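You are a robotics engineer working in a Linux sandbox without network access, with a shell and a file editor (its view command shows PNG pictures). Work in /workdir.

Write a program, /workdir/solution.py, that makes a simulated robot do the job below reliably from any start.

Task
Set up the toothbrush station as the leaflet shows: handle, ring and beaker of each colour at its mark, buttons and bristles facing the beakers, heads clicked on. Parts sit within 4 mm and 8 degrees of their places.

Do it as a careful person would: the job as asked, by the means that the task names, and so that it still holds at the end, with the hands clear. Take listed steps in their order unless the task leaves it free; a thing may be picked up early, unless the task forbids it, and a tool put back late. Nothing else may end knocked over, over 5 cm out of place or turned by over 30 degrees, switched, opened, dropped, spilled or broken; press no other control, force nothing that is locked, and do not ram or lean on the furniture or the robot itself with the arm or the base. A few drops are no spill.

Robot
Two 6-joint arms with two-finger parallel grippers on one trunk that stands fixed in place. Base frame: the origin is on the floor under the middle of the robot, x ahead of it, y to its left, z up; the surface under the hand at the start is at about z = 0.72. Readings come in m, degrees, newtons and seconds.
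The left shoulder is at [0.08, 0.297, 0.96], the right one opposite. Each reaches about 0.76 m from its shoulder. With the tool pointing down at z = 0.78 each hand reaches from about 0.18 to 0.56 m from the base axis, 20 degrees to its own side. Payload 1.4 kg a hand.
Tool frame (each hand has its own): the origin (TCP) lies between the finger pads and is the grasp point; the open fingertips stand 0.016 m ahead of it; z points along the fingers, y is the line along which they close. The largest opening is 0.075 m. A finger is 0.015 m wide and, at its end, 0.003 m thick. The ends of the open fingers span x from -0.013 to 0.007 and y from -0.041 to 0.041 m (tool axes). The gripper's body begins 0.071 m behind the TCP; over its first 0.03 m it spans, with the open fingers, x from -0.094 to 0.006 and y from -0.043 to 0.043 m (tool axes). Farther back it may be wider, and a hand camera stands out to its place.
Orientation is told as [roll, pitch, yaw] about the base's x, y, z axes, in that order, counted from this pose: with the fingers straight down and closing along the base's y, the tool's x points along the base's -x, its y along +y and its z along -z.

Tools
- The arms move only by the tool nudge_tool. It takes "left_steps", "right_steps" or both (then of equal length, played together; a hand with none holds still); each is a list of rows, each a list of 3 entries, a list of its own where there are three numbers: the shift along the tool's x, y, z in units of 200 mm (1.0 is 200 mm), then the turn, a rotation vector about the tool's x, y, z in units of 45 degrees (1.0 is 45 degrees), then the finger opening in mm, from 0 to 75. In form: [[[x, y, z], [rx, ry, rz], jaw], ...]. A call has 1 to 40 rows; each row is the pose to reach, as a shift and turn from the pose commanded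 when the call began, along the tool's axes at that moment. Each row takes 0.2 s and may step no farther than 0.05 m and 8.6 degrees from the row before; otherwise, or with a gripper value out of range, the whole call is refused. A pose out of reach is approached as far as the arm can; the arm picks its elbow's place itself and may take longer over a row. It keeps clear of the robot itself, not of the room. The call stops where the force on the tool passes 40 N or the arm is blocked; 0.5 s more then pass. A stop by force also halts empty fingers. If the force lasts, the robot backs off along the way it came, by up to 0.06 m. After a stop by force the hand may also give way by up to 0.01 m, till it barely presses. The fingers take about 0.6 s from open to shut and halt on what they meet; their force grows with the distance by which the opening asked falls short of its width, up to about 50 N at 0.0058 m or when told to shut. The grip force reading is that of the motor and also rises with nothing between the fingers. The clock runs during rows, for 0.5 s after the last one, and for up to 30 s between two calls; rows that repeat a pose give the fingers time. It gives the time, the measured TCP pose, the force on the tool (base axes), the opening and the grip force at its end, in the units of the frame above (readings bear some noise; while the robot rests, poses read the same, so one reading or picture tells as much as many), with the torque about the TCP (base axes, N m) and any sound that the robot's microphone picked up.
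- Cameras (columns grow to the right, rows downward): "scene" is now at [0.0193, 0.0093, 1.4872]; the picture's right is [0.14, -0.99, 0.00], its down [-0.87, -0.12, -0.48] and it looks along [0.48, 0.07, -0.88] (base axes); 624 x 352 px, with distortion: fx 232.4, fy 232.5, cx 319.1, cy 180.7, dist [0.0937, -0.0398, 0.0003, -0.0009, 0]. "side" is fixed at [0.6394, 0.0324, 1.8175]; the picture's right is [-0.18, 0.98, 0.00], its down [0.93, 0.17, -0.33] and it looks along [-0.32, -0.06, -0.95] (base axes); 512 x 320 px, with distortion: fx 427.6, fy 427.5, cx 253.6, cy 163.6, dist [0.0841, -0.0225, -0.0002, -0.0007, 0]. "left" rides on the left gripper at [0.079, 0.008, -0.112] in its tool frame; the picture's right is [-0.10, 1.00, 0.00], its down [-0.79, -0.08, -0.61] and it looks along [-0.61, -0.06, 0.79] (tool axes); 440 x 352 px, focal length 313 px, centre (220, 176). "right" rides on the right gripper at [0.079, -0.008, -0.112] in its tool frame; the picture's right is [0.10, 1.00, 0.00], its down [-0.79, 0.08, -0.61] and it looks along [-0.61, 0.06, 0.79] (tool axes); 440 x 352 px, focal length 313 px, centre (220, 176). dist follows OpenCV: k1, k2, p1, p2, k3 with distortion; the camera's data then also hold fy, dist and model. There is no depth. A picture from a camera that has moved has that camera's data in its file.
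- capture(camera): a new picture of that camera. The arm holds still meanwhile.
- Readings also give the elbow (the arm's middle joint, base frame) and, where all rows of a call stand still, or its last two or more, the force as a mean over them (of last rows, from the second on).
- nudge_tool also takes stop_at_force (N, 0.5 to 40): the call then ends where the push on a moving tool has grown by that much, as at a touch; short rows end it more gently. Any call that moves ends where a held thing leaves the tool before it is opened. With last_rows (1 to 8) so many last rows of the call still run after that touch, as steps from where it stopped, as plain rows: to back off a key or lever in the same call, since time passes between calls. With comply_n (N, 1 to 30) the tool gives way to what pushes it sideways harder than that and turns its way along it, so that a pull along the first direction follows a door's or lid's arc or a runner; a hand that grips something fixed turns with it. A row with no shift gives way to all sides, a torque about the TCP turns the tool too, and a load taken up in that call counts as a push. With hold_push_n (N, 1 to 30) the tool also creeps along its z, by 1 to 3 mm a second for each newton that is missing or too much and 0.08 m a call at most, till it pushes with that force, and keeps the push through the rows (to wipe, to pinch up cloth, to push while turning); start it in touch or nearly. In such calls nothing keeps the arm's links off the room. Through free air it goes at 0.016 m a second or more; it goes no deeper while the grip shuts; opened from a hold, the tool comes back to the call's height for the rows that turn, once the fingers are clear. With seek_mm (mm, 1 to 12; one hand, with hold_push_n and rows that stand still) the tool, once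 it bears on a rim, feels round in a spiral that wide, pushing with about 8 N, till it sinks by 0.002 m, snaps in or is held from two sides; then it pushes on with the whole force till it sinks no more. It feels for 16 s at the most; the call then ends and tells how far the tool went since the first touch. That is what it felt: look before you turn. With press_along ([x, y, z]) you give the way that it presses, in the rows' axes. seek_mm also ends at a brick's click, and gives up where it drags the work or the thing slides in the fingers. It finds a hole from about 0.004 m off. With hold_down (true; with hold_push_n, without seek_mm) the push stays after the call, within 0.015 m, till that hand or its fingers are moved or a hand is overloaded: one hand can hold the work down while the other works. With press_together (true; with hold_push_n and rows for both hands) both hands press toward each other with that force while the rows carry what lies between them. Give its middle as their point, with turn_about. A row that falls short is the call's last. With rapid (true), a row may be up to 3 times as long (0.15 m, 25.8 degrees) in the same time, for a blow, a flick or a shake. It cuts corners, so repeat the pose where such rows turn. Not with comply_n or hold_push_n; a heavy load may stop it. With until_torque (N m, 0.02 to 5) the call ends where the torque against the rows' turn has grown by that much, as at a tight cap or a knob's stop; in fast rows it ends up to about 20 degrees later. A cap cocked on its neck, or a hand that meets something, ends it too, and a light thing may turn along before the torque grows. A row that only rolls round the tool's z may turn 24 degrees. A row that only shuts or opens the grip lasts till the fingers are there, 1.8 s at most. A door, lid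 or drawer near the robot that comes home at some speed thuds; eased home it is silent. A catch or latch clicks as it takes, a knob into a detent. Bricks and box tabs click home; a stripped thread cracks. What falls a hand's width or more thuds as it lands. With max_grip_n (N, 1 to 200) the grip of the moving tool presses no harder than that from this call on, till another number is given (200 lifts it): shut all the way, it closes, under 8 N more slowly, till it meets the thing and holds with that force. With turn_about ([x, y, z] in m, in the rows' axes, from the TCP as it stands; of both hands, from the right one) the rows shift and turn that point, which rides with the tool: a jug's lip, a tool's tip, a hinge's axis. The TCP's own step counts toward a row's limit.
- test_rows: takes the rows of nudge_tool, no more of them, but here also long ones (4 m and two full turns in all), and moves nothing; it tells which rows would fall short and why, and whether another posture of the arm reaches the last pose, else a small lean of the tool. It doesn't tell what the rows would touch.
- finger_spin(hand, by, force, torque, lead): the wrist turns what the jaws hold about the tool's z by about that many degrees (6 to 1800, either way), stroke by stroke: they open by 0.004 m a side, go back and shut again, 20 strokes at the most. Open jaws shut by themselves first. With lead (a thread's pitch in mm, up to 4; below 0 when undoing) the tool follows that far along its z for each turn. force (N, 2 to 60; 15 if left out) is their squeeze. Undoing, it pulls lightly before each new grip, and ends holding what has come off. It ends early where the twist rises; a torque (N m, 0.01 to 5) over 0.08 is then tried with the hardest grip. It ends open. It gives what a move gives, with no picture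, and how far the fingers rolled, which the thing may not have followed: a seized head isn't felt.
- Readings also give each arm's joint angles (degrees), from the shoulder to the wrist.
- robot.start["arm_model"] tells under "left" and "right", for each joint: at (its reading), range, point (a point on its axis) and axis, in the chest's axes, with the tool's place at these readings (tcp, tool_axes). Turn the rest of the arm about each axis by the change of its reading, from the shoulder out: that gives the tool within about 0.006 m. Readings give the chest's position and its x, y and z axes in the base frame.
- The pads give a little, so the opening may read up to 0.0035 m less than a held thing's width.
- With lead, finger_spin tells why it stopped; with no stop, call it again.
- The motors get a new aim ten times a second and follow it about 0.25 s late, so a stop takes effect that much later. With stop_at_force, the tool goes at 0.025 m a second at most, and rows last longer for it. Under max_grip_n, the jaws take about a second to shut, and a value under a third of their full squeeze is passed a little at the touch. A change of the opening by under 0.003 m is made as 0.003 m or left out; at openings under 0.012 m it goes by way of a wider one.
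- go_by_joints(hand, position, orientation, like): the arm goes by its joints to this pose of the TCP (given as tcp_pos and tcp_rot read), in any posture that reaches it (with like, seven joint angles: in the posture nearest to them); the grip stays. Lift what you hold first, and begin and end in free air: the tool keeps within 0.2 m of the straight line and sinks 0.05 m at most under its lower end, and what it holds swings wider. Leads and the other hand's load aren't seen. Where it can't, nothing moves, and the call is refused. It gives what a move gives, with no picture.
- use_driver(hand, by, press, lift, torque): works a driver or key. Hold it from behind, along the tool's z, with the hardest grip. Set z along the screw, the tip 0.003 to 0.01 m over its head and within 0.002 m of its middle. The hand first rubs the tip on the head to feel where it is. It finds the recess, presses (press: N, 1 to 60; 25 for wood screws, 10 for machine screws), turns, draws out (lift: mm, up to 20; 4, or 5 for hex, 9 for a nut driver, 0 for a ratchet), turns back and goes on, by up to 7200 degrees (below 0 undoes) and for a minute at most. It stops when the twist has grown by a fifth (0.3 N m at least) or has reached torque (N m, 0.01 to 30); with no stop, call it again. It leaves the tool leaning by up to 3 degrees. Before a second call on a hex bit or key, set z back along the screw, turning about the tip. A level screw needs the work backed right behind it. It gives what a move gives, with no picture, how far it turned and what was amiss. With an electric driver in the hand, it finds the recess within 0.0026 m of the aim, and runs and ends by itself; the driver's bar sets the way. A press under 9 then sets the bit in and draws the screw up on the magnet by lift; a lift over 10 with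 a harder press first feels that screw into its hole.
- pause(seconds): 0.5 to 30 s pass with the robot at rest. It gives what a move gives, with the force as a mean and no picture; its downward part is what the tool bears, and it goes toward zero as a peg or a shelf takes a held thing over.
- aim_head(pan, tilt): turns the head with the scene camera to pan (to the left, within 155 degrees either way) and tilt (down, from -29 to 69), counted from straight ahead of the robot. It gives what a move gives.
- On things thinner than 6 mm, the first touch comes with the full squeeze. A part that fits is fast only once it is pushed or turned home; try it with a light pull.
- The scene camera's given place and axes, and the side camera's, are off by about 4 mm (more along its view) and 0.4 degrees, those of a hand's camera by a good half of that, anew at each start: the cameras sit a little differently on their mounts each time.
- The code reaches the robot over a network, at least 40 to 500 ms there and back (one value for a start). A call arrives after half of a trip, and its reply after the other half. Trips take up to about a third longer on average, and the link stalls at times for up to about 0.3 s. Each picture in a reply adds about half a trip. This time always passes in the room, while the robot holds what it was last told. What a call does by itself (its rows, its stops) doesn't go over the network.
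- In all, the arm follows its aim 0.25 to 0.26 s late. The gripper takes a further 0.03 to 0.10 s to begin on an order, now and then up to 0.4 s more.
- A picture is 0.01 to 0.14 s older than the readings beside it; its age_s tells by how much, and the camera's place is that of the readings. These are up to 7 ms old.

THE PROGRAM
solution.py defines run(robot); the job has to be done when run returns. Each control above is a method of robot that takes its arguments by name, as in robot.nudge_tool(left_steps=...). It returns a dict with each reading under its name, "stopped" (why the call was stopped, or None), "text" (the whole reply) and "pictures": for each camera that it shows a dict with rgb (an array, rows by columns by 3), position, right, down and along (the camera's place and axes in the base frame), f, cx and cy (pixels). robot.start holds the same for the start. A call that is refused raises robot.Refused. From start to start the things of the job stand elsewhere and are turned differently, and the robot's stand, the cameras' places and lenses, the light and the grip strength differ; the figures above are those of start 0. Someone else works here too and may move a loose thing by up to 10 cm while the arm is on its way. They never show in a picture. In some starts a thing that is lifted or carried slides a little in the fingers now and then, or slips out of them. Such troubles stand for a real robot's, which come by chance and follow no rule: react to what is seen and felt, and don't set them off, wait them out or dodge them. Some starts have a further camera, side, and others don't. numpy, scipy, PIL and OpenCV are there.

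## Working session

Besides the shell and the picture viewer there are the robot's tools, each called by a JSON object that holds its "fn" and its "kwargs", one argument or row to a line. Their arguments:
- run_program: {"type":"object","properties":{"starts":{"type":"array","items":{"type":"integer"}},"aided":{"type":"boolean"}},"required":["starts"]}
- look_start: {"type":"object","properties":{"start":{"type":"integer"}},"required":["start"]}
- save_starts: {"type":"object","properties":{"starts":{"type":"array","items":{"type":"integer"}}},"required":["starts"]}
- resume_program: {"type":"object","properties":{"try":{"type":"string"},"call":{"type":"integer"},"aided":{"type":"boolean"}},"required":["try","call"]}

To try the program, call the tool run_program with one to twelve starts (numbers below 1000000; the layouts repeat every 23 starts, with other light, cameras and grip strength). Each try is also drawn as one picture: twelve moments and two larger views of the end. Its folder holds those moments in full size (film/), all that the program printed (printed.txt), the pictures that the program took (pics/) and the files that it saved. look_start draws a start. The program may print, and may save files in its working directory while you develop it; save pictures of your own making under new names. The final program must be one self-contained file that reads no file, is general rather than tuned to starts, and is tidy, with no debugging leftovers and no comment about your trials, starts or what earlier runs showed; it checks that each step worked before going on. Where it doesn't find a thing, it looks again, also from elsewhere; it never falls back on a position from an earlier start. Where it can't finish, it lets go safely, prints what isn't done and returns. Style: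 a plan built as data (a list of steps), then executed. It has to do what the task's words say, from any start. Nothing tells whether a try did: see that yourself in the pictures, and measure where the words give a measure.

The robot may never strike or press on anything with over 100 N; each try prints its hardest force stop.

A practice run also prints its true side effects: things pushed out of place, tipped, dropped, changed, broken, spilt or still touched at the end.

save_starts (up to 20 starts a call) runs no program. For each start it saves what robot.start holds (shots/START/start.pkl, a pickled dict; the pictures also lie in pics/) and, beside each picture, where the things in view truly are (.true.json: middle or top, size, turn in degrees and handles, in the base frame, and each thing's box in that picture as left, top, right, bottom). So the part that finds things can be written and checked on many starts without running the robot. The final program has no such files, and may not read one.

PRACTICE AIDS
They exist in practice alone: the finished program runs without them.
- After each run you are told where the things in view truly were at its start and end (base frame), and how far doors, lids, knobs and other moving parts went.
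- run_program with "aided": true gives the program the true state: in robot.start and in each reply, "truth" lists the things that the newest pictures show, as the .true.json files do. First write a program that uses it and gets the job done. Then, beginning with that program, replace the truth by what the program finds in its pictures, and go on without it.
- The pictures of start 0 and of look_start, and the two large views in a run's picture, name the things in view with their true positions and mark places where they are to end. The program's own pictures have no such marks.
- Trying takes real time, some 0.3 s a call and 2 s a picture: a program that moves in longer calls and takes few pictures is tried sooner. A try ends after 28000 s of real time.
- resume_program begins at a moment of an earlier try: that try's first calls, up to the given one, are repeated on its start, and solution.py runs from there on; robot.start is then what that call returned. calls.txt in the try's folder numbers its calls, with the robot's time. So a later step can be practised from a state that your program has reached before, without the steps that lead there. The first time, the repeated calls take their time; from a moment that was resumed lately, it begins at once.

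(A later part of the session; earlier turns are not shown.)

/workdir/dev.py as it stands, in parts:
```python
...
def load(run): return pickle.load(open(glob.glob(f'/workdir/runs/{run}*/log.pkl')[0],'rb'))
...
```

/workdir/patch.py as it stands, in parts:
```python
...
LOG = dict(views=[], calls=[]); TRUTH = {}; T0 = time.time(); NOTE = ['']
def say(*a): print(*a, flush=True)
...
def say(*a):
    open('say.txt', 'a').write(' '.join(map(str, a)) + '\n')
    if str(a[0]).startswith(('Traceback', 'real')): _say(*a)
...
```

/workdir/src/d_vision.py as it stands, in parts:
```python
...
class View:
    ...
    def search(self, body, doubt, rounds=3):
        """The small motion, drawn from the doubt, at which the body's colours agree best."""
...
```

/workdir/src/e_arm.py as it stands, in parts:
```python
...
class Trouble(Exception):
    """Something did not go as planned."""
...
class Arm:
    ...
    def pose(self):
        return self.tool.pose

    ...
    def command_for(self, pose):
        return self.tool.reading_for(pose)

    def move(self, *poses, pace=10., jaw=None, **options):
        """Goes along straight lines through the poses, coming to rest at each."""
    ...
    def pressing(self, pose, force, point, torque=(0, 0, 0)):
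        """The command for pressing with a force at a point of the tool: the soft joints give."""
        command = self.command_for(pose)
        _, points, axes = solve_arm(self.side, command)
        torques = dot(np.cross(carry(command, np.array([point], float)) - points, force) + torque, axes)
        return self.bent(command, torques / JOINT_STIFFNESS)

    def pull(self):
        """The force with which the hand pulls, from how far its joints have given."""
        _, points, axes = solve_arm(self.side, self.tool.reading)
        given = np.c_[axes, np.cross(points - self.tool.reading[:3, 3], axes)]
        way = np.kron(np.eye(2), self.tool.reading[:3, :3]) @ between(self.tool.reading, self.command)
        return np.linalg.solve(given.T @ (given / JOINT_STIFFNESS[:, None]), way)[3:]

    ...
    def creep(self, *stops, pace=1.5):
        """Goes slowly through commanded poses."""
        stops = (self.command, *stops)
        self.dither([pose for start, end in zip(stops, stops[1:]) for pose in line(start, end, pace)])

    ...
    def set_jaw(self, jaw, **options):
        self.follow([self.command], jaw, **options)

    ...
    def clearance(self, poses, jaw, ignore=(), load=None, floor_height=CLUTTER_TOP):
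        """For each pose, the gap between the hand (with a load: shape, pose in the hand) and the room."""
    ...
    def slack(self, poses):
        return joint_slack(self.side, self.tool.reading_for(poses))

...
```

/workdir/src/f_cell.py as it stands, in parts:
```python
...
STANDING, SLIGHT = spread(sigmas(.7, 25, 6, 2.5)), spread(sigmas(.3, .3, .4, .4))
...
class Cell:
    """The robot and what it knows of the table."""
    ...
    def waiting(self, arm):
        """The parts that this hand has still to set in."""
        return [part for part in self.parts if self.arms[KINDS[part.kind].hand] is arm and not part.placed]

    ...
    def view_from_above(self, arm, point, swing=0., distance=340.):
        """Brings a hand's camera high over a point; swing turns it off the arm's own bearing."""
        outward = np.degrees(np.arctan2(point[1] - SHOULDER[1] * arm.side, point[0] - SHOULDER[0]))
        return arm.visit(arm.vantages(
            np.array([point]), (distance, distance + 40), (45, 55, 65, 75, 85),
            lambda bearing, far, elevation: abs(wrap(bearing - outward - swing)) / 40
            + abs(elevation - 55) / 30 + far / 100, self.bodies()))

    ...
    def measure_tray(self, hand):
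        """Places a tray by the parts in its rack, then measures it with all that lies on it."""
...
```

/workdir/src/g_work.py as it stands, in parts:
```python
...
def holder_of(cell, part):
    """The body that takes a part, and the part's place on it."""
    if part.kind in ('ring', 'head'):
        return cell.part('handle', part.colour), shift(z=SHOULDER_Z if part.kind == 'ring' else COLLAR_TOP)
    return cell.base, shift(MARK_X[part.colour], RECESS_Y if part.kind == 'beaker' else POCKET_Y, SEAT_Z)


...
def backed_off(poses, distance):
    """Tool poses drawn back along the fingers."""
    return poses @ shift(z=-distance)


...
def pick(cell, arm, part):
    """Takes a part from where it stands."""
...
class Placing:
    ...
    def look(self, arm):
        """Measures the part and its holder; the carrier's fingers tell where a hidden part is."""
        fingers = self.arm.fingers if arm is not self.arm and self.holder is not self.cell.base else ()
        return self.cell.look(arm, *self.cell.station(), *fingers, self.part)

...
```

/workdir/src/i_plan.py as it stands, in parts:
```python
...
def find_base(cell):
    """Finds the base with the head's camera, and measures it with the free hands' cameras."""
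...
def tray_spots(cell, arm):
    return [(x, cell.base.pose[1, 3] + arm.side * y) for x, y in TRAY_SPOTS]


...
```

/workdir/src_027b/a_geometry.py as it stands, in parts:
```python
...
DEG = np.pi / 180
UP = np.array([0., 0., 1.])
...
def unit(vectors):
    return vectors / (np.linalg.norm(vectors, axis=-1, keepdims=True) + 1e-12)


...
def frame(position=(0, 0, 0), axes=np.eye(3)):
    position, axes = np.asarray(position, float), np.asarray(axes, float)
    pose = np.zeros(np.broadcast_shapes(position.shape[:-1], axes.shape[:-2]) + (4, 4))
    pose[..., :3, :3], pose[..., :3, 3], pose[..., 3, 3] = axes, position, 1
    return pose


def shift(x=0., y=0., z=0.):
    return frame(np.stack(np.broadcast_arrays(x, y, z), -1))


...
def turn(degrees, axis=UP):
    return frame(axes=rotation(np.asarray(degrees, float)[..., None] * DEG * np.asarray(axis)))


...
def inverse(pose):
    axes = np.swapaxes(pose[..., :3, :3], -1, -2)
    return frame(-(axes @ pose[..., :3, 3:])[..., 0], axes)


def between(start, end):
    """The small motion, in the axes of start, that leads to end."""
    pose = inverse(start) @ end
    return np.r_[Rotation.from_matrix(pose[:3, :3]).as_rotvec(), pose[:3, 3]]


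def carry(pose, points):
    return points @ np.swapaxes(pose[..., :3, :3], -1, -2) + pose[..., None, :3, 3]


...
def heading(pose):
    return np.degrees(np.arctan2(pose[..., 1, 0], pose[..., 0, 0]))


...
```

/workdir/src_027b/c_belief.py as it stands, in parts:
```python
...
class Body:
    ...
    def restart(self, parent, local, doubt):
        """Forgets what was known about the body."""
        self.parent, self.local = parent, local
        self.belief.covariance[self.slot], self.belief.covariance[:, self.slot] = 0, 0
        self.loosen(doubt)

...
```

```bash
cd /workdir && cat src/f_cell.py; cat patch.py; cat mk.sh
```

```text
# ---------------------------------------------------------------------------- the work cell

SEARCH_X, SEARCH_Y = (180, 820), (-620, 620)
MAP_CELL = 5.
STANDING, SLIGHT = spread(sigmas(.7, 25, 6, 2.5)), spread(sigmas(.3, .3, .4, .4))

Grip = collections.namedtuple('Grip', 'width opening squeeze pad heights tilts room')
Grip.__doc__ = """The point pad (tool x and z) takes the part's axis at one of the heights, with one
of the tilts. The fingers come opened by opening beyond the part's width, and like that much room."""

Kind = collections.namedtuple('Kind', 'shape hand racked rims lean grip')
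Kind.__doc__ = """hand is 0 for the left and 1 for the right, and racked the height up to which a rack
hides the part. On the way down to its seat it has to pass the rims, tipped by lean (degrees toward
x and y)."""

KINDS = {
    'handle': Kind(handle_shape, 0, 22, (24,), (-4, -4),
                   Grip(23.6, 20, 45, (-4, 4), (72, 78, 66), (34, 40, 46, 52), 6)),
    'ring': Kind(ring_shape, 0, 0, (27, 8.5), (0, 0),
                 Grip(18.2, 12, 25, (3, 14.4), (3,), (20, 28, 36, 12, 44, 4, -6), 3)),
    'head': Kind(head_shape, 0, 0, (18,), (0, 0),
                 Grip(13.4, 20, 45, (-2, 7), (16,), (36, 44, 52, 28, 60), 6)),
    'dispenser': Kind(dispenser_shape, 1, 22, (24,), (0, -5),
                      Grip(21.7, 18, 45, (-3, 7), (97,), (56, 62, 68, 74), 6)),
    'timer': Kind(timer_shape, 1, 14, (24,), (0, -5),
                  Grip(25.3, 18, 30, (-3, 8.5), (72,), (62, 68, 56, 74, 80), 6)),
    'beaker': Kind(beaker_shape, 1, 0, (6,), (0, 0),
                   Grip(52.3, 22, 25, (-5, 2), (58, 50), (40, 48, 32, 56, 24), 6)),
}


class Part(Body):
    """A part of the station; it is known once it has been found in a picture."""

    def __init__(self, belief, kind, colour, shape):
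        super().__init__(belief, None, np.eye(4), np.zeros(6), shape, f'{colour} {kind}'.strip())
        self.kind, self.colour = kind, colour
        self.known, self.placed = False, False
        self.has_front = kind in ('base', 'handle', 'head')

    @property
    def sunk(self):
        """Up to this height a rack may hide the part."""
        return KINDS[self.kind].racked or -np.inf if self.kind in KINDS and not self.parent else -np.inf


def held_opposite(view, body):
    """If a body is a part in the hand opposite to the camera."""
    return isinstance(body, Part) and isinstance(body.parent, Tool) and body.parent is not view.camera.parent


class Cell:
    """The robot and what it knows of the table."""

    def __init__(self, robot):
        self.robot, self.belief, self.attempt = robot, Belief(), 0
        self.time = 0
        self.arms = [Arm(self, 'left'), Arm(self, 'right')]
        self.base = Part(self.belief, 'base', '', base_shape())
        colours = dict(dispenser=('mint', 'orange'), timer=('sand',))
        self.parts = [Part(self.belief, name, colour, kind.shape(colour))
                      for name, kind in KINDS.items() for colour in colours.get(name, BRUSH_COLOURS)]
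        self.trays = [Part(self.belief, 'tray', arm.name, tray_shape(hand))
                      for hand, arm in enumerate(self.arms)]
        self.trunk, self.earlier, self.snaps = trunk_solids(), [], 0
        self.map_axes = [np.arange(*span, MAP_CELL) for span in (SEARCH_X, SEARCH_Y)]
        self.room = np.zeros([len(axis) for axis in self.map_axes])
        self.wall, self.brink = np.zeros((0, 3)), np.zeros((0, 2))

    def part(self, kind, colour):
        return next(part for part in self.parts if (part.kind, part.colour) == (kind, colour))

    def station(self):
        """The base, with the handles and beakers that show where it is when it is shaded or covered."""
        return [self.base] + [part for part in self.parts if part.kind in ('handle', 'beaker') and part.placed]

    def waiting(self, arm):
        """The parts that this hand has still to set in."""
        return [part for part in self.parts if self.arms[KINDS[part.kind].hand] is arm and not part.placed]

    def bodies(self):
        grippers = [body for arm in self.arms for body in (arm.palm, *arm.fingers)]
        return [part for part in (self.base, *self.trays, *self.parts) if part.known] + grippers

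    def cloud(self, ignore):
        """Points on everything that is known."""
        return np.concatenate([self.wall] + [carry(body.pose, body.shape.cloud)
                                             for body in self.bodies() if body not in ignore])

    def call(self, control, **arguments):
        reply = getattr(self.robot, control)(**arguments)
        for arm in self.arms:
            arm.take(reply)
        self.time = reply['time_s']
        self.snaps += 'snap' in reply['text'] or 'click' in reply['text']
        return reply

    def whim(self, count):
        """Random costs that make a repeated attempt choose other poses than the one before."""
        return np.random.default_rng(self.attempt).normal(size=count) * .6 * (self.attempt > 0)

    # -- looking

    def fit(self, view, body, extra):
        doubt = body.doubt(view.camera) + extra
        distance = np.linalg.norm(body.pose[:3, 3] - view.camera.pose[:3, 3])
        wide = np.sqrt(np.trace(doubt[3:, 3:])) * view.focal / distance > 2.5
        peeping = held_opposite(view, body) and body.shape.high[0] < 10
        fit = view.track(body, view.search(body, doubt) if wide else np.zeros(6), doubt, 1.5 if peeping else 3.)
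        fit.surprise = fit.small @ np.linalg.solve(doubt, fit.small)
        return fit

    def observe(self, view, body, leeway=None):
        """Measures a body in a picture: True if seen, False if missing, None if out of sight.

        leeway is the covariance of a motion that may have happened unnoticed.
        """
        fit = self.fit(view, body, SLIGHT)
        least = 100 if body in (self.base, *self.trays) else 12
        needed = 28 if held_opposite(view, body) and body.shape.high[0] >= 10 else 1.5 * least
        if leeway is not None and (fit.share < .7 or fit.surprise > 16):
            loose = self.fit(view, body, leeway + SLIGHT)
            gain = loose.share - fit.share
            if (loose.count >= max(needed, .6 * fit.count) and loose.share > .75
                    and loose.surprise < 20 and (gain > .2 or fit.surprise > 16 and gain > -.03)):
                body.loosen(leeway)
                fit = loose
        if fit.count < least:
            return None
        if fit.share < .6 or fit.surprise > 40:
            return False
        self.belief.fuse(body.against(view.camera), fit.information, fit.pull)
        return True

    def is_gone(self, view, part):
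        """If a picture shows the place of a part without it."""
        fit = self.fit(view, part, SLIGHT)
        return fit.count >= 12 and (fit.share < .55 or fit.surprise > 40)

    def leeway(self, part):
        """The covariance of what may happen to a part between two looks."""
        if isinstance(part, Fixture):
            return None
        if isinstance(part.parent, Tool):
            return spread(sigmas(0, 0, 0, 4)) + spread(np.array([.3 * DEG, 6 * DEG, .3 * DEG, 2, .1, 2]),
                                                       inverse(part.local))
        if part is self.base and len(self.station()) > 1:
            return spread(sigmas(.1, .5, 1.2, .2))
        if part in (self.base, *self.trays):
            return spread(sigmas(.1, 4, 8, .2))
        return spread(sigmas(1.5, .3, .3, 1) if part.placed else sigmas(1, 12, 6, 2))

    def look(self, arm, *parts):
        """Takes a picture and measures the base and the parts; tells for each if it was seen."""
        self.view = view = arm.capture()
        if self.base.known and not arm.balanced:
            around = grid(np.arange(-160, 161, 5), np.arange(-75, 76, 5), (PLATE_TOP,))
            arm.white = arm.white * view.whiten(view.project(self.base.pose, around), .25)
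            pose = self.base.pose @ motion(view.search(self.base, self.base.doubt(view.camera)))
            arm.white = arm.white * view.balance(self.base, pose)
        seen = {part: self.observe(view, part, self.leeway(part)) if part.known else None
                for part in dict.fromkeys((self.base, *parts))}
        arm.balanced |= bool(seen[self.base])
        return seen

    def detect(self, view, part):
        """Searches a whole picture for a part that stands on the table or on a tray."""
        places = grid(*self.map_axes, (TABLE + 4,))
        places = places[view.within(view.project(shift(z=part.shape.centre[2]), places), 0)]
        poses, best = frame(places) @ turn(-90), (0, None)
        merit = view.promise(part, poses)
        poses, merit = poses[merit > .1], merit[merit > .1]
        for earlier in self.earlier if len(poses) else ():
            merit += .6 * earlier.promise(part, poses)
        for pose, promise in peaks(poses, merit, 3):
            part.restart(None, pose, STANDING)
            fit = self.fit(view, part, 0)
            pose = pose @ motion(fit.small)
            agreement = view.scores(part, pose, pose[None])[0]
            if fit.count >= 12 and fit.share > .6 and agreement > .4:
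                best = max(best, (fit.share + agreement + promise, pose), key=lambda pair: pair[0])
        if best[0]:
            part.restart(None, upright(best[1]), STANDING)
            self.stand(part)
            part.known = bool(self.observe(view, part))
            view.bodies, view.maps = self.bodies(), {}
        return part.known

    def stand(self, part):
        """Takes in that a part stands upright on the table or on a tray."""
        pose = upright(part.pose)
        pose[2, 3] = TABLE + TRAY_FLOOR - (part.kind == 'ring')
        part.assume(None, pose, sigmas(.7, np.inf, np.inf, 2.5))

    def chart(self, view):
        """Maps the free room round each place, the table's near brink, and the leaflet behind."""
        wood = np.float32(likeness(view.rgb, 'wood') > .4)
        view.paint(wood, self.base.pose, Solid(None, box(*np.c_[self.base.shape.low - 8,
                                                                self.base.shape.high + 8])), 1)
        bare = pick_pixels(wood, view.project(np.eye(4), grid(*self.map_axes, (TABLE,))))
        bare = cv2.medianBlur(np.uint8(bare > .5).reshape(self.room.shape), 3)
        xs, ys = self.map_axes
        farthest = (bare * xs[:, None]).max(0)
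        self.wall = np.array([(x + 10, y, z) for x, y in zip(farthest[::2], ys[::2])
                              for z in TABLE + np.arange(0, 300, 15) if x > 500]).reshape(-1, 3)
        self.brink = np.c_[median_filter(np.where(bare, xs[:, None], xs[-1]).min(0), 25), ys]
        free = bare | (xs[:, None] < np.median(self.brink[:, 0]) + 15)
        self.room = MAP_CELL * (cv2.distanceTransform(free, cv2.DIST_L2, 5)
                                - cv2.distanceTransform(1 - free, cv2.DIST_L2, 5))
        self.earlier = [view.frozen()]

    def room_at(self, points):
        cells = (points[..., :2] - [SEARCH_X[0], SEARCH_Y[0]]) / MAP_CELL
        return pick_pixels(self.room, cells[..., ::-1], cv2.BORDER_REPLICATE)

    # -- searching

    def overview(self, pan=0., tilt=60.):
        """Finds the base roughly with the head's camera, and charts the table."""
        for arm in self.arms:
            arm.park()
        self.call('aim_head', pan=pan, tilt=tilt)
        picture = self.robot.capture(camera='scene')['pictures']['scene']
        view = View(picture, Fixture(self.belief, None, picture_pose(picture)), WHITE, [])
        places = grid(np.arange(240, 700, 10), np.arange(-300, 300, 10), (TABLE,))
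        view.whiten(view.project(np.eye(4), places[(places[:, 0] > 330) & (places[:, 0] < 600)]), .06)
        poses = (frame(places)[:, None] @ turn(np.arange(0, 360, 8))).reshape(-1, 4, 4)
        self.base.known = False
        for pose, _ in peaks(poses, view.promise(self.base, poses), 1):
            self.base.restart(None, pose, spread(sigmas(.1, 5, 8, .5)))
            pose = pose @ motion(view.search(self.base, self.base.doubt(None)))
            self.base.restart(None, frame((*pose[:2, 3], TABLE)) @ turn(heading(pose)),
                              spread(sigmas(.1, 3, 7, .5)))
            self.base.known = True
            view.balance(self.base, self.base.pose)
            self.chart(view)
        return view

    def view_from_above(self, arm, point, swing=0., distance=340.):
        """Brings a hand's camera high over a point; swing turns it off the arm's own bearing."""
        outward = np.degrees(np.arctan2(point[1] - SHOULDER[1] * arm.side, point[0] - SHOULDER[0]))
        return arm.visit(arm.vantages(
            np.array([point]), (distance, distance + 40), (45, 55, 65, 75, 85),
            lambda bearing, far, elevation: abs(wrap(bearing - outward - swing)) / 40
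            + abs(elevation - 55) / 30 + far / 100, self.bodies()))

    def measure_base(self, arm, swings):
        """Looks at the base and at the hand's own fingers, which calibrates that arm."""
        seen = False
        for swing in swings:
            if self.view_from_above(arm, self.base.pose[:3, 3], swing * arm.side, 320.):
                look = self.look(arm, *self.station(), *arm.fingers)
                seen |= any(look[body] for body in self.station())
        return seen

    def search(self, arm, parts, spots):
        """Looks at one spot after another till all of the parts are found."""
        for x, y in spots:
            if all(part.known for part in parts):
                break
            if self.view_from_above(arm, np.array([x, y, TABLE + 30])):
                self.look(arm, *parts)
                for part in parts:
                    if not part.known:
                        self.detect(self.view, part)
                self.earlier.append(self.view.frozen())
        return all(part.known for part in parts)

    def measure_tray(self, hand):
        """Places a tray by the parts in its rack, then measures it with all that lies on it."""
        arm, tray = self.arms[hand], self.trays[hand]
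        parts = self.waiting(arm)
        racked = [part.pose[:2, 3] for part in parts if part.kind in ('handle', 'dispenser')]
        tray.restart(None, shift(*np.mean(racked, 0), TABLE) @ turn(-90) @ shift(0, -RACK_Y[hand]),
                     spread(sigmas(.5, 2, 5, 2)))
        tray.known = True
        if self.view_from_above(arm, carry(tray.pose, np.array([[0., -70, 0]]))[0]):
            tray.known = self.look(arm, tray, *parts)[tray] is not False


# ======================= development logging
import pickle, copy, time, traceback
np.set_printoptions(precision=1, suppress=True, linewidth=200)
LOG = dict(views=[], calls=[]); TRUTH = {}; T0 = time.time(); NOTE = ['']
def say(*a): print(*a, flush=True)
class Spy:
    def __init__(s, r): s.r, s.start, s.Refused, s.n = r, r.start, r.Refused, 0
    def __getattr__(s, k):
        def f(**a):
            rep = getattr(s.r, k)(**a); s.n += 1
            for t in rep.get('truth', ()) if isinstance(rep.get('truth', ()), (list, tuple)) else rep['truth']['things']: TRUTH[t['name']] = t
            if k == 'capture': LOG['pic'] = rep['pictures'][a['camera']]
            else:
                LOG['calls'].append((s.n, k, {x: v for x, v in a.items() if 'steps' not in x}, {x: v for x, v in rep.items() if x not in ('pictures', 'truth')}, [arm.command.copy() for arm in CELL[0].arms]))
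                if rep.get('stopped'): say(f'   #{s.n} STOPPED', rep['stopped'])
                for w in ('thud', 'click', 'crack', 'sound', 'heard'):
                    if w in rep['text'].lower(): say(f'   #{s.n} SOUND', [l for l in rep['text'].split('\n') if w in l.lower()]); break
            return rep
        return f
CELL = []
def truth_of(part):
    for n, t in TRUTH.items():
        if part.kind in n and (part.colour in n): return frame([t['centre'][0]*1e3, t['centre'][1]*1e3, t['foot_top_z'][0]*1e3]) @ turn(t['yaw']), t
    return None, None
def snapshot(view):
    return dict(n=CELL[0].robot.n, note=NOTE[0], pic=LOG.get('pic'), cam=view.camera.pose.copy(), white=[a.white for a in CELL[0].arms if a.camera is view.camera],
                bodies=[(b.name, b.pose.copy(), getattr(b, 'kind', ''), getattr(b, 'colour', ''), [a.side for a in CELL[0].arms if b is a.palm] + [s for a in CELL[0].arms for f, s in zip(a.fingers, (1, -1)) if f is b], b.parent is view.camera.parent) for b in CELL[0].bodies()])
_init, _look, _observe, _fit, _detect, _overview = Cell.__init__, Cell.look, Cell.observe, Cell.fit, Cell.detect, Cell.overview
def init(self, robot): CELL.append(self); _init(self, Spy(robot))
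LINE = []
def fit(self, view, body, extra):
    f = _fit(self, view, body, extra); LOG['fit'] = f; return f
def observe(self, view, body, moved=None):
    before = body.pose.copy(); fits = []
    def fit2(v, b, e): f = _fit(self, v, b, e); fits.append(f); return f
    self.fit = fit2; r = _observe(self, view, body, moved); del self.fit
    if r is not None:
        s = f"{body.name}{'' if r else ' MISS'} " + '/'.join(f'n{f.count} {f.share:.2f} x{f.surprise:.0f}' for f in fits) + f' d{np.linalg.norm(fits[-1].small[3:]):.1f}'
        LINE.append(s)
    return r
def look(self, arm, *parts):
    flush(); r = _look(self, arm, *parts); LOG['views'].append(snapshot(self.view))
    say(f' #{self.robot.n} v{len(LOG["views"])-1} {arm.name[0].upper()}:', '; '.join(LINE)); LINE.clear(); return r
def flush():
    if LINE: say('    +', '; '.join(LINE)); LINE.clear()
def detect(self, view, part):
    r = _detect(self, view, part); LINE.clear()
    if r:
        t = truth_of(part)[0]; say('    found', part.name, part.pose[:3, 3], round(heading(part.pose)), '' if t is None else f'err {part.pose[:3, 3]-t[:3, 3]}')
        LOG['views'][-1] = snapshot(view)
    return r
def overview(self, *a, **k):
    v = _overview(self, *a, **k); LOG['views'].append(snapshot(v)); t = truth_of(self.base)[0]
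    say('overview', self.base.known, self.base.pose[:3, 3], round(heading(self.base.pose)), '' if t is None else f'err {self.base.pose[:3, 3]-t[:3, 3]}'); return v
Cell.__init__, Cell.look, Cell.observe, Cell.detect, Cell.overview = init, look, observe, detect, overview
_run = run
def run(robot):
    try: _run(robot)
    except Exception: flush(); say(traceback.format_exc()[-1500:])
    finally:
        flush(); LOG.pop('pic', 0); LOG.pop('fit', 0)
        if CELL: LOG['room'] = CELL[0].room
        pickle.dump(LOG, open('log.pkl', 'wb')); say(f'real {time.time()-T0:.0f}s cpu {time.process_time():.0f}s')
QUIET = [False]
_say = say
def say(*a):
    open('say.txt', 'a').write(' '.join(map(str, a)) + '\n')
    if str(a[0]).startswith(('Traceback', 'real')): _say(*a)
_say2 = say
def say(*a):
    if a[0] == '==': NOTE[0] = a[1]
    _say2(*a)
cd /workdir; cat src/[a-z]_*.py $1 patch.py > solution.py; python3 -c "import solution"; python3 -m pyflakes solution.py 2>/dev/null | head
```

```bash
cd /workdir && sed -n 1,187p src/b_shapes.py | grep -n -A22 -E "^(TABLE|def ring_shape|def tray_shape|def finger_shape)" | head -130; cat exp30.py; grep -h "pull" runs/028_start*/say.txt | awk '{print $0}' | sed 's/rise.*//' | python3 -c "
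import sys,re
v=[float(re.findall(r'-?[\d.]+',l)[2]) for l in sys.stdin if l.strip().startswith('pull')]
print(sorted(v))"
```

```text
99:def tray_shape(hand):
100-    """The left tray (0) has a rack, a row of pegs and a row of studs; the right one a rack."""
101-    (x, y), lip = TRAY_HALF, (0, LIP_TOP)
102-    solids = [Solid('tray', box((LIP_WIDTH - x, x - LIP_WIDTH), (LIP_WIDTH - y, y - LIP_WIDTH),
103-                                (0, 1))),
104-              Solid('tray', box((-RACK_HALF[hand], RACK_HALF[hand]),
105-                                (RACK_Y[hand] - 20, RACK_Y[hand] + 20), (TRAY_FLOOR, RACK_TOP)))]
106-    for side in (-1, 1):
107-        solids += [Solid('tray', box((side * x, side * (x - LIP_WIDTH)), (3 - y, y - 3), lip)),
108-                   Solid('tray', box((3 - x, x - 3), (side * y, side * (y - LIP_WIDTH)), lip))]
109-    for across in (-93, -31, 31, 93) if hand == 0 else ():
110-        solids += [Solid(None, lathe([(TRAY_FLOOR, r), (TRAY_FLOOR + h, r)], across, along)[::4])
111-                   for along, r, h in ((-90, 4, 4), (-5, 1.6, 14))]
112-    return Shape(solids, grain=2.)
113-
114-
115-def handle_shape(colour):
116-    button = lathe([(9.5, 5.5), (10.7, 5.5)])[:, [0, 2, 1]] * [1, -1, 1] + [0, 0, 83.6]
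117-    return Shape([Solid(colour, bevelled([(0, 10.8, 8.6, 4.4), (1.5, 11.9, 9.7, 5),
118-                                          (SHOULDER_Z - 2, 11.9, 9.7, 5), (SHOULDER_Z, 10.5, 8.3, 4.5)])),
119-                  Solid('white', button),
120-                  Solid('white', lathe([(SHOULDER_Z, 5.4), (COLLAR_TOP, 5.4)])),
121-                  Solid(None, lathe([(COLLAR_TOP, 2.2), (SHAFT_TOP, 2.2)]))])
--
124:def ring_shape(colour):
125-    return Shape([Solid(colour, lathe([(0, 8.9), (.6, 9.5), (7.4, 9.5), (RING_HEIGHT, 8.9)]))])
126-
127-
128-def head_shape(_):
129-    neck, brush = 35.5, 47.5
130-    return Shape([Solid('white', lathe([(0, 6.85), (.6, 7.25), (6, 7.3), (14, 7.05), (24, 5.4), (neck, 3.2)])),
131-                  Solid('white', lathe([(neck, 3.2), (brush, 2.75)])),
132-                  Solid('white', np.r_[box((-5, 5), (-2, 2), (brush + 1, 69)), box((-4, 4), (-2, 2), (brush, 70))]),
133-                  Solid('white', box((-4.4, 4.4), (-11.7, -2), (49.5, 68)))])
134-
135-
136-def dispenser_shape(colour):
137-    return Shape([Solid('white', lathe([(0, 13), (32, 13)])),
138-                  Solid(colour, lathe([(32, 12.7), (83.5, 12.7)])),
139-                  Solid('white', lathe([(83.5, 13), (87.8, 13), (89.8, 10.9)])),
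140-                  Solid('white', lathe([(89.8, 10.9), (106, 10.9), (108, 8.9)]))])
141-
142-
143-def timer_shape(_):
144-    return Shape([Solid('cork', lathe([(0, 13), (5.7, 13)])),
145-                  Solid('sand', lathe([(7.7, 6.8), (14, 8.45), (26, 7.9), (33.5, 2)])),
146-                  Solid('cork', lathe([(76.3, 13), (81, 13), (82, 12)]))])
--
156:def finger_shape(side):
157-    """A finger in the tool's axes, with its pad at y = 0."""
158-    tip = [(6.2, 0, 14.4), (6.3, 3.2, 14.4), (-5, 0, 14.6), (-5.25, 1.9, 14.6)]
159-    kink = [(6.6, .2, -7.5), (4.9, 7.6, -7.5), (-23.8, .3, -7.5), (-25.9, 4.5, -7.5)]
160-    knee = [(6.8, 3.9, -45), (5.4, 22.4, -45), (-55.9, 2.45, -45), (-56.2, 23.2, -45)]
161-    root = [(6.6, 24, -53), *box((-72, 9), (4, 24), (-66,))]
162-    return Shape([Solid(colour, np.array(points) * [1, side, 1]) for colour, points in
163-                  (('dark', tip + kink), ('dark', kink + knee), (None, knee + root))])
164-
165-
166-def camera_mount(side):
167-    along, right = unit(np.array([-.6088, -.060 * side, .791])), np.array([-.098 * side, .9952, 0])
168-    down = unit(np.cross(along, right))
169-    return frame((79.5, 7.8 * side, -112), np.c_[np.cross(down, along), down, along])
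170-
171-
172-def palm_shape(side):
173-    """The gripper's body, its motor, the camera and its stalk, in the tool's axes."""
174-    camera = carry(camera_mount(side), box((-15, 15), (-15, 15), (-28, -.5)))
175-    stalk = np.r_[box((70, 85), (-12, 12), (-145, -125)), box((-15,), (-12, 12), (-150, -130))]
176-    return Shape([Solid(None, box((-94, 7), (-48, 48), (-101, -67))),
177-                  Solid(None, lathe([(-200, 34), (-101, 34)], -44)),
178-                  Solid(None, camera), Solid(None, stalk)])
import os
KS = {230.9: 19, 249.9: 203, 234.5: 226, 267.1: 249, 235.1: 15, 231.1: 17, 275.2: 201, 233.0: 222, 236.4: 224, 241.3: 245}
def rock_loose(arm, part, tray):
    start, foot = arm.pose, frame(part.pose[:3, 3])
    hand = inverse(foot) @ start
    up, amp = ((1.5, 40), (.7, 40), (1.5, 24), (0, 40))[VAR]
    for stroke in range(6):
        arm.creep(arm.command_for(shift(z=7 + (stroke > 0)) @ start))
        say('   pull', arm.pull(), 'rise', (arm.pose - start)[:3, 3], 'w', arm.width)
        if arm.pull()[2] < 1.8:
            return
        arm.set_jaw(0, max_grip_n=200)
        for sign in (1, -1):
            path = foot @ shift(z=2) @ turn(sign * np.arange(0, amp + 1, 4)) @ hand
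            count = np.argmin(np.r_[np.minimum(arm.slack(path), arm.clearance(path, arm.width, (tray,), None, -np.inf)), 0] > 1)
            path = path[:max(count, 1)]
            out, back = ([arm.pressing(pose, up * UP, part.local[:3, 3]) for pose in path[::way]] for way in (1, -1))
            arm.creep(*out, pace=12)
            say('   out', count, between(foot, arm.pose @ inverse(hand)) / ([DEG] * 3 + [1] * 3), arm.pull(), arm.width, LOG['calls'][-1][3][arm.name + '_torque'])
            arm.cell.look(arm)
            arm.creep(*back, pace=12)
            say('   back', between(foot, arm.pose @ inverse(hand)) / ([DEG] * 3 + [1] * 3), arm.pull(), arm.width)
    arm.creep(arm.command_for(start))
    raise Trouble(f'the {part.name} is stuck in the tray')

def run(robot):
    global K, VAR
    K = KS[min(KS, key=lambda f: abs(f - robot.start['pictures']['scene']['f']))]
    VAR = {19: 0, 203: 1, 226: 2, 249: 3, 15: 0, 17: 2, 201: 1, 222: 2, 224: 0, 245: 3}[K]
    cell = Cell(robot)
    say('variant', K, VAR)
    find_base(cell); find_parts(cell)
    part = cell.part('ring', 'green') if K % 23 == 19 else cell.part('timer', 'sand')
    arm = cell.arms[KINDS[part.kind].hand]
    if part.kind == 'ring':
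        h = cell.part('handle', 'green'); h.restart(cell.base, holder_of(cell, h)[1], STANDING)
    else:
        cell.base.local = frame((430, cell.base.pose[1, 3], TABLE)) @ turn(-90)
    tray = cell.trays[KINDS[part.kind].hand]
    say('tray', tray.pose[:3, 3], heading(tray.pose))
    try: pick(cell, arm, part)
    except Trouble as e: say('!', e)
    if not arm.held:
        cell.view_from_above(arm, tray.pose[:3, 3])
    else:
        arm.move(shift(z=25) @ arm.pose, pace=6); say('lag', arm.lag)
    cell.look(arm, tray); say('tray', tray.pose[:3, 3], heading(tray.pose))
[-1.0, -0.3, 0.1, 0.2, 0.3, 0.3, 0.8, 1.0, 1.1, 1.2, 1.2, 1.3, 1.5, 1.5, 2.3, 2.3, 2.3, 2.3, 2.4, 2.6, 2.7, 2.7, 2.8, 2.9, 3.0, 3.0]
```

```bash
cd /workdir && sed -n 1,22p src/b_shapes.py; grep -n "FINGERTIP\|RING_HEIGHT =" src/*.py | head; grep -h -B3 -A1 "   pull" runs/028_start*/say.txt | grep -E "pull|grasp" | cut -c1-100 | head -60; ls shots | tr '\n' ' '; python3 -c "import mujoco" 2>&1
```

```text
# ---------------------------------------------------------------------------- shapes

class Solid:
    """A convex piece of one colour; one with a window shows only through that other piece."""

    def __init__(self, colour, points, window=None):
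        self.colour, self.window = colour, window
        self.points = points = np.asarray(points, float)
        hull = ConvexHull(points)
        self.planes = np.unique(hull.equations.round(5), axis=0)
        self.low, self.high = points.min(0), points.max(0)
        self.centre = (self.low + self.high) / 2
        self.radius = np.linalg.norm(points - self.centre, axis=1).max()
        self.inner = points.mean(0)
        face, corner = np.nonzero(hull.neighbors > np.arange(len(hull.neighbors))[:, None])
        normals = hull.equations[np.c_[face, hull.neighbors[face, corner]], :3]
        ends = points[hull.simplices[face[:, None], (corner[:, None] + [1, 2]) % 3]]
        sharp = dot(normals[:, 0], normals[:, 1]) < .9999
        self.edges, self.edge_normals = ends[sharp], normals[sharp]

    def distance(self, points):
        """At most the distance to the surface; below zero inside."""
src/b_shapes.py:77:RING_HEIGHT = 8.
src/b_shapes.py:153:FINGERTIP = np.array([6.2, 0., 14.4])
src/g_work.py:173:    tools = hand_pose((0, 0, RING_HEIGHT - 3), yaws, tilts) @ frame(-FINGERTIP)
src/g_work.py:186:        arm.creep(arm.pressing(frame(way) @ start, force * unit(way), FINGERTIP))
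src/h_base.py:14:    + [BaseGrip(hand_pose((x, POCKET_Y, 22), yaw, tilt) @ frame(-FINGERTIP), BLOCK_DEPTH, 0, .3, (x, 20, 14))
src/h_base.py:16:    + [BaseGrip(hand_pose((x, RECESS_Y, SEAT_Z), yaw, tilt) @ frame(-FINGERTIP), 24, 0, -.2, (0, 8, 14))
   pull [-0.9 -0.   1.1] rise [-0.6 -0.6  5.4] w 25.0
   pull [0.4 0.1 1.5] rise [-0.7 -0.2  5.7] w 16.9
   pull [-0.5  0.3  1.5] rise [-0.3 -0.3  6. ] w 17.8
   pull [0.7 0.5 0.3] rise [-1.1 -0.7  6.5] w 16.9
   pull [ 0.3 -0.4 -1. ] rise [0.4 0.4 7.7] w 17.5
   pull [-0.7 -0.3  0.8] rise [-0.7 -0.8  5.8] w 16.8
   pull [-0.7 -0.2  0.1] rise [-0.1 -0.2  6.4] w 25.0
   pull [-0.6 -0.1  0.2] rise [-0.6  0.6  6.7] w 17.8
   pull [-3.1  0.1  3. ] rise [-0.4  0.1  0.3] w 24.8
   pull [-3.2  0.1  1.2] rise [ 9.6  2.  14.6] w 24.6
   pull [0.7 0.4 0.3] rise [ 0.4 -0.1  6.7] w 17.8
   pull [-0.4 -0.   1.3] rise [-0.9  0.   6.1] w 18.0
   pull [-0.8 -0.3  2.8] rise [-1.8 -2.1  4. ] w 18.0
   pull [-0.1 -0.8  3. ] rise [-5.2  1.2  4.6] w 17.8
   pull [-0.4  0.3  2.9] rise [-1.1 -1.   3.9] w 17.3
   pull [-0.1 -1.8  2.3] rise [-1.1  6.6  6.6] w 16.6
   pull [-0.7 -2.   2.7] rise [-2.   6.5  6.1] w 16.6
   pull [-0.2 -1.9  2.6] rise [-2.5  5.5  5.8] w 16.6
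   pull [-0.  -2.6  2.3] rise [-2.5  6.   6.2] w 16.6
   pull [ 0.1 -2.   2.7] rise [-3.4  4.8  5.5] w 16.6
   pull [ 0.2 -2.2  2.4] rise [-3.3  5.1  5.8] w 16.6
   pull [ 0.3 -1.7  2.3] rise [-3.2  4.3  5.8] w 16.6
   pull [0.7 1.5 2.3] rise [-2.3 -2.8  4. ] w 17.9
   pull [0.8 0.9 1.2] rise [-1.7 -1.9  5.3] w 18.0
   pull [ 2.5 -2.  -0.3] rise [-0.2  0.4  7. ] w 16.9
   pull [-2.5 -0.6  1. ] rise [ 0.8 -0.6  6. ] w 17.7
0 1 10 11 118 12 13 14 15 16 17 18 19 2 20 200 201 202 203 204 205 206 207 208 209 21 210 211 212 213 214 215 216 217 218 219 22 220 221 222 223 224 225 226 227 228 229 230 231 232 233 234 235 236 237 238 239 240 241 242 243 244 245 246 247 248 249 250 251 252 253 254 255 256 257 258 3 4 5 6 7 8 9 
```

```bash
cd /workdir && cat runs/032_start19/say.txt | cut -c1-170 | tail -50; python3 - <<'E'
import json
d=json.load(open('shots/19/pics/000_scene.true.json')) if __import__('os').path.exists('shots/19/pics/000_scene.true.json') else None
ts=d['things'] if isinstance(d,dict) else d
for t in ts: print(t['name'],t.get('centre'),t.get('yaw'),t.get('size'))
E
```

```text
    found blue handle [511.7 342.8 724.8] -90 err [-8.3  8.8 -0.2]
    found pink handle [511.1 467.7 725.4] -87 err [-8.9  9.7  0.4]
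    found green handle [512.3 281.  724.8] -86 err [-7.7  9.  -0.2]
    found yellow handle [514.1 405.1 722.7] -91 err [-5.9  9.1 -2.3]
    found blue head [416.5 404.7 724.7] -89 
    found pink head [417.1 280.9 725.1] -90 
    found green head [417.1 342.6 724.2] -90 
    found yellow head [416.1 466.6 724.7] -88 
   vantage [24 340 55 0] [0 340 55 0] [16 340 65 0]
 #18 v6 L: base n239 0.71 x1 d3.0; blue handle n62 0.95 x0 d0.2; pink handle n57 0.87 x0 d0.6; yellow handle n59 0.86 x2 d1.6; blue head n38 0.92 x1 d0.8; pink head n20 1
    found blue ring [290.2 407.3 723.6] -90 err [-8.8  6.3 -1.4]
    found pink ring [291.2 316.7 723.8] -88 err [-6.8  5.7 -1.2]
    found green ring [306.4 501.3 723.9] -90 err [-9.6  7.3 -2.1]
    found yellow ring [359.8 379.6 723.6] -88 err [-7.2  7.6 -1.4]
   vantage [16 340 55 0] [8 340 65 0] [-8 340 55 0]
 #20 v7 L: base n172 0.70 x2/n150 0.53 x1 d8.2; left tray n205 0.92 x2 d3.1; blue handle n58 0.88 x1 d0.5; pink handle n45 0.89 x0 d0.2; yellow handle n48 0.85 x0 d0.2; b
   vantage [8 340 55 0] [0 340 45 0] [-16 340 55 0]
 #23 v8 R: base n223 0.78 x1 d6.3
    found orange dispenser [ 533.2 -179.5  724.1] -91 err [ 5.2 10.5 -0.9]
    found sand timer [ 532.  -255.6  725.1] -90 err [4.  9.4 0.1]
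    found blue beaker [ 440.  -312.6  726.7] -81 err [5.  7.4 1.7]
    found pink beaker [ 343.1 -204.4  726.3] -122 err [3.1 5.6 1.3]
    found green beaker [ 437.8 -202.3  726. ] -102 err [2.8 7.7 1. ]
   vantage [24 340 55 0] [-8 340 55 0] [8 340 65 0]
 #25 v9 R: base n182 0.83 x1 d2.3; orange dispenser n47 0.96 x0 d0.5; sand timer n27 0.93 x0 d0.4; blue beaker MISS n49 0.57 x0/n46 0.67 x2 d5.4; pink beaker n74 0.99 x0 
   vantage [8 340 45 0] [0 340 55 0] [-8 340 45 0]
 #27 v10 R: orange dispenser n71 0.99 x1 d1.3; sand timer n48 0.96 x0 d0.3; blue beaker n20 0.85 x0 d0.4; green beaker n49 0.98 x0 d0.7
    found mint dispenser [ 536.8 -330.5  724.3] -75 err [ 8.8  9.5 -0.7]
   vantage [-8 340 55 0] [-32 340 55 0] [0 340 45 0]
 #29 v11 R: mint dispenser n59 0.97 x1 d1.5; blue beaker n72 0.72 x0 d0.5; pink beaker n95 0.93 x1 d0.8; green beaker n69 0.77 x1 d0.3
   vantage [24 340 55 0] [16 340 45 0] [0 340 55 0]
 #31 v12 R: base n377 0.92 x0 d0.3; mint dispenser n40 0.97 x1 d0.8; orange dispenser n38 0.92 x0 d0.2; blue beaker n78 0.86 x1 d0.3; pink beaker n87 0.83 x1 d0.4; green 
    found yellow beaker [ 349.7 -315.7  723.6] -120 err [ 9.7  4.3 -1.4]
   vantage [8 340 55 0] [16 340 65 0] [32 340 55 0]
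 #33 v13 R: base n154 0.99 x3 d2.4; right tray n225 0.96 x2 d3.7; orange dispenser n40 1.00 x1 d0.6; sand timer n27 0.99 x0 d0.1; blue beaker n30 0.73 x0 d0.4; pink beake
tray [424.  372.2 717.8] -88.75845730195397
   grasp 3 20 92.88460214182088 0.0
 #36 v14 L: left tray n177 0.62 x4/n175 0.60 x2 d3.4; green ring n33 1.00 x11 d1.9
   felt 4.8 lag 9.2
 #42 v15 L: green ring n37 1.00 x4 d1.7
   miss [-1.   1.2 -0.7] width 18.2 18.2
   pull [-0.9 -0.9  3.3] rise [-0.7 -0.9  4. ] w 18.2
   out 11 [-0.3  0.5 35.3 -1.  -4.3  1. ] [ 0.9 -1.1  2. ] 17.2 [-0.11, -0.16, -0.77]
 #50 v16 L: 
   #51 STOPPED stopped in row 25 (left hand): the held thing left the tool; the commanded pose is now the measured one
! the green ring slipped out of the fingers
   vantage [8 340 55 0] [16 340 65 0] [16 340 45 0]
 #55 v17 L: base n155 0.65 x1/n117 0.60 x1 d8.7; left tray n138 0.91 x18/n138 0.91 x1 d4.0
tray [426.  372.5 716.6] -88.94271683622718
real 139s cpu 10s
toothbrush station base [0.423, 0.049, 0.737] -71.0 [0.296, 0.124, 0.034]
blue brush handle [0.52, 0.334, 0.796] -90.0 [0.024, 0.02, 0.143]
blue marker ring [0.299, 0.401, 0.729] 140.0 [0.019, 0.019, 0.008]
pink brush handle [0.52, 0.458, 0.796] -90.0 [0.024, 0.02, 0.143]
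pink marker ring [0.298, 0.311, 0.729] -94.0 [0.019, 0.019, 0.008]
green brush handle [0.52, 0.272, 0.796] -90.0 [0.024, 0.02, 0.143]
green marker ring [0.316, 0.494, 0.73] 135.0 [0.019, 0.019, 0.008]
yellow brush handle [0.52, 0.396, 0.796] -90.0 [0.024, 0.02, 0.143]
yellow marker ring [0.367, 0.372, 0.729] 20.0 [0.019, 0.019, 0.008]
blue rinsing beaker [0.435, -0.32, 0.764] -90.0 [0.055, 0.052, 0.078]
pink rinsing beaker [0.34, -0.21, 0.764] -90.0 [0.055, 0.052, 0.078]
green rinsing beaker [0.435, -0.21, 0.764] -90.0 [0.055, 0.052, 0.078]
yellow rinsing beaker [0.34, -0.32, 0.764] -90.0 [0.055, 0.052, 0.078]
mint toothpaste dispenser [0.528, -0.34, 0.779] -90.0 [0.026, 0.026, 0.108]
sand timer [0.528, -0.265, 0.766] -90.0 [0.026, 0.026, 0.082]
orange toothpaste dispenser [0.528, -0.19, 0.779] -90.0 [0.026, 0.026, 0.108]
```

```bash
cd /workdir && sed -n 68,84p src/b_shapes.py; cat > exp33.py <<'E'
import os
KS = {230.9: 19, 249.9: 203, 234.5: 226, 267.1: 249}
_best_of = best_of
WANT = [None]
def best_of(arm, paths, jaws, ignore, bonus, room, least=1., in_sight=None):
    if in_sight is not None and WANT[0] is not None:
        bonus = bonus - 40 * (1 - abs(paths[:, 2, :3, 1] @ WANT[0])) * 10
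    return _best_of(arm, paths, jaws, ignore, bonus, room, least, in_sight)
def rock_loose(arm, part, tray):
    start, foot = arm.pose, part.pose[:3, 3]
    side = unit(start[:3, 1] * [1, 1, 0]); side *= np.sign(side @ (tray.pose[:3, 3] - foot))   # toward the tray's middle
    plans = {0: [(1, 9, 24, 8, 500)] * 3, 1: [(-1, 7, 32, 4, 300), (1, 9, 24, 8, 500)] * 2,
             2: [(1, 9, 28, 8, 500)] * 3, 3: [(1, 9, 20, 8, 400), (-1, 9, 20, 8, 400)] * 2}[VAR]
    say('   side', side)
    for sign, reach, amp, down, torque in plans + [(0,) * 5]:
        arm.creep(arm.command_for(shift(z=7) @ start))
        say('   pull', arm.pull(), 'rise', (arm.pose - start)[:3, 3], 'w', arm.width)
        if arm.pull()[2] < 1.8:
            return
        if not sign: break
        arm.creep(arm.command_for(start))
        arm.set_jaw(0, max_grip_n=200)
        pivot = frame(foot + sign * reach * side)
        axis = np.cross(UP, sign * side)
        path = pivot @ turn(np.arange(0, amp + 1, 2), axis) @ inverse(pivot) @ start
        count = np.argmin(np.r_[np.minimum(arm.slack(path), arm.clearance(path, arm.width, (tray,), None, -np.inf)), 0] > 1)
        path = path[:max(count, 1)]
        point = carry(inverse(start), pivot[None, :3, 3])[0]
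        arm.creep(arm.pressing(start, -down * UP, point), pace=6)
        for chunk in np.array_split(np.arange(len(path)), 3):
            arm.creep(*[arm.pressing(path[k], -down * UP, point, min(k / 3, 1) * torque * axis) for k in chunk], pace=6)
            say('   out', count, 2 * chunk[-1], between(pivot, arm.pose @ inverse(start) @ pivot) / ([DEG] * 3 + [1] * 3), arm.pull(), round(arm.width, 1), LOG['calls'][-1][3][arm.name + '_torque'])
        arm.cell.look(arm)
        arm.creep(arm.command_for(path[-1]), pace=6)
        arm.creep(*[arm.pressing(pose, 1.5 * UP, point) for pose in path[::-1]], pace=8)
        say('   back', between(pivot, arm.pose @ inverse(start) @ pivot) / ([DEG] * 3 + [1] * 3), arm.pull(), arm.width)
    arm.creep(arm.command_for(start))
    raise Trouble(f'the {part.name} is stuck in the tray')

def run(robot):
    global K, VAR
    K = KS[min(KS, key=lambda f: abs(f - robot.start['pictures']['scene']['f']))]
    VAR = {19: 0, 203: 1, 226: 2, 249: 3}[K]
    cell = Cell(robot)
    say('variant', K, VAR)
    find_base(cell)
    arm = cell.arms[0]
    cell.search(arm, cell.waiting(arm), tray_spots(cell, arm)); cell.measure_tray(0)
    part = cell.part('ring', 'green')
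    h = cell.part('handle', 'green'); h.restart(cell.base, holder_of(cell, h)[1], STANDING)
    tray = cell.trays[0]
    WANT[0] = np.array([0, 1., 0]) if VAR < 2 else np.array([1., 0, 0])
    say('tray', tray.pose[:3, 3], heading(tray.pose))
    try: pick(cell, arm, part)
    except Trouble as e: say('!', e)
    if not arm.held:
        arm.set_jaw(40); arm.move(backed_off(arm.pose, 40))
        cell.view_from_above(arm, tray.pose[:3, 3])
    else:
        arm.move(shift(z=25) @ arm.pose, pace=6); say('lag', arm.lag)
    cell.look(arm, tray); say('tray', tray.pose[:3, 3], heading(tray.pose))
E
sh mk.sh exp33.py
```

```text
                     for sx, sy in grid((-1, 1), (-1, 1)) for dx, dy in ((cut, 0), (0, cut))])


BRUSH_COLOURS = ('blue', 'pink', 'green', 'yellow')
MARK_X = dict(zip(BRUSH_COLOURS, (-111., -37., 37., 111.)), mint=-74., sand=0., orange=74.)
POCKET_Y, RECESS_Y, BLOCK_FRONT = 40., -28., 18.
BASE_HALF = np.array([148., 62.])
PLATE_TOP, BLOCK_TOP, SEAT_Z = 16., 34., 10.
SHOULDER_Z, COLLAR_TOP, SHAFT_TOP = 115.5, 124.5, 143.
RING_HEIGHT = 8.
TRAY_HALF, TRAY_FLOOR, LIP_TOP, LIP_WIDTH, RACK_TOP = (131., 146.), 5., 10.3, 2.5, 27.
RACK_Y, RACK_HALF = (90., 98.), (116., 105.)


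def base_shape():
    xs = (-BASE_HALF[0], BASE_HALF[0])
    solids = [Solid('white', box(xs, (-BASE_HALF[1], BASE_HALF[1]), (2.5, PLATE_TOP))),
```

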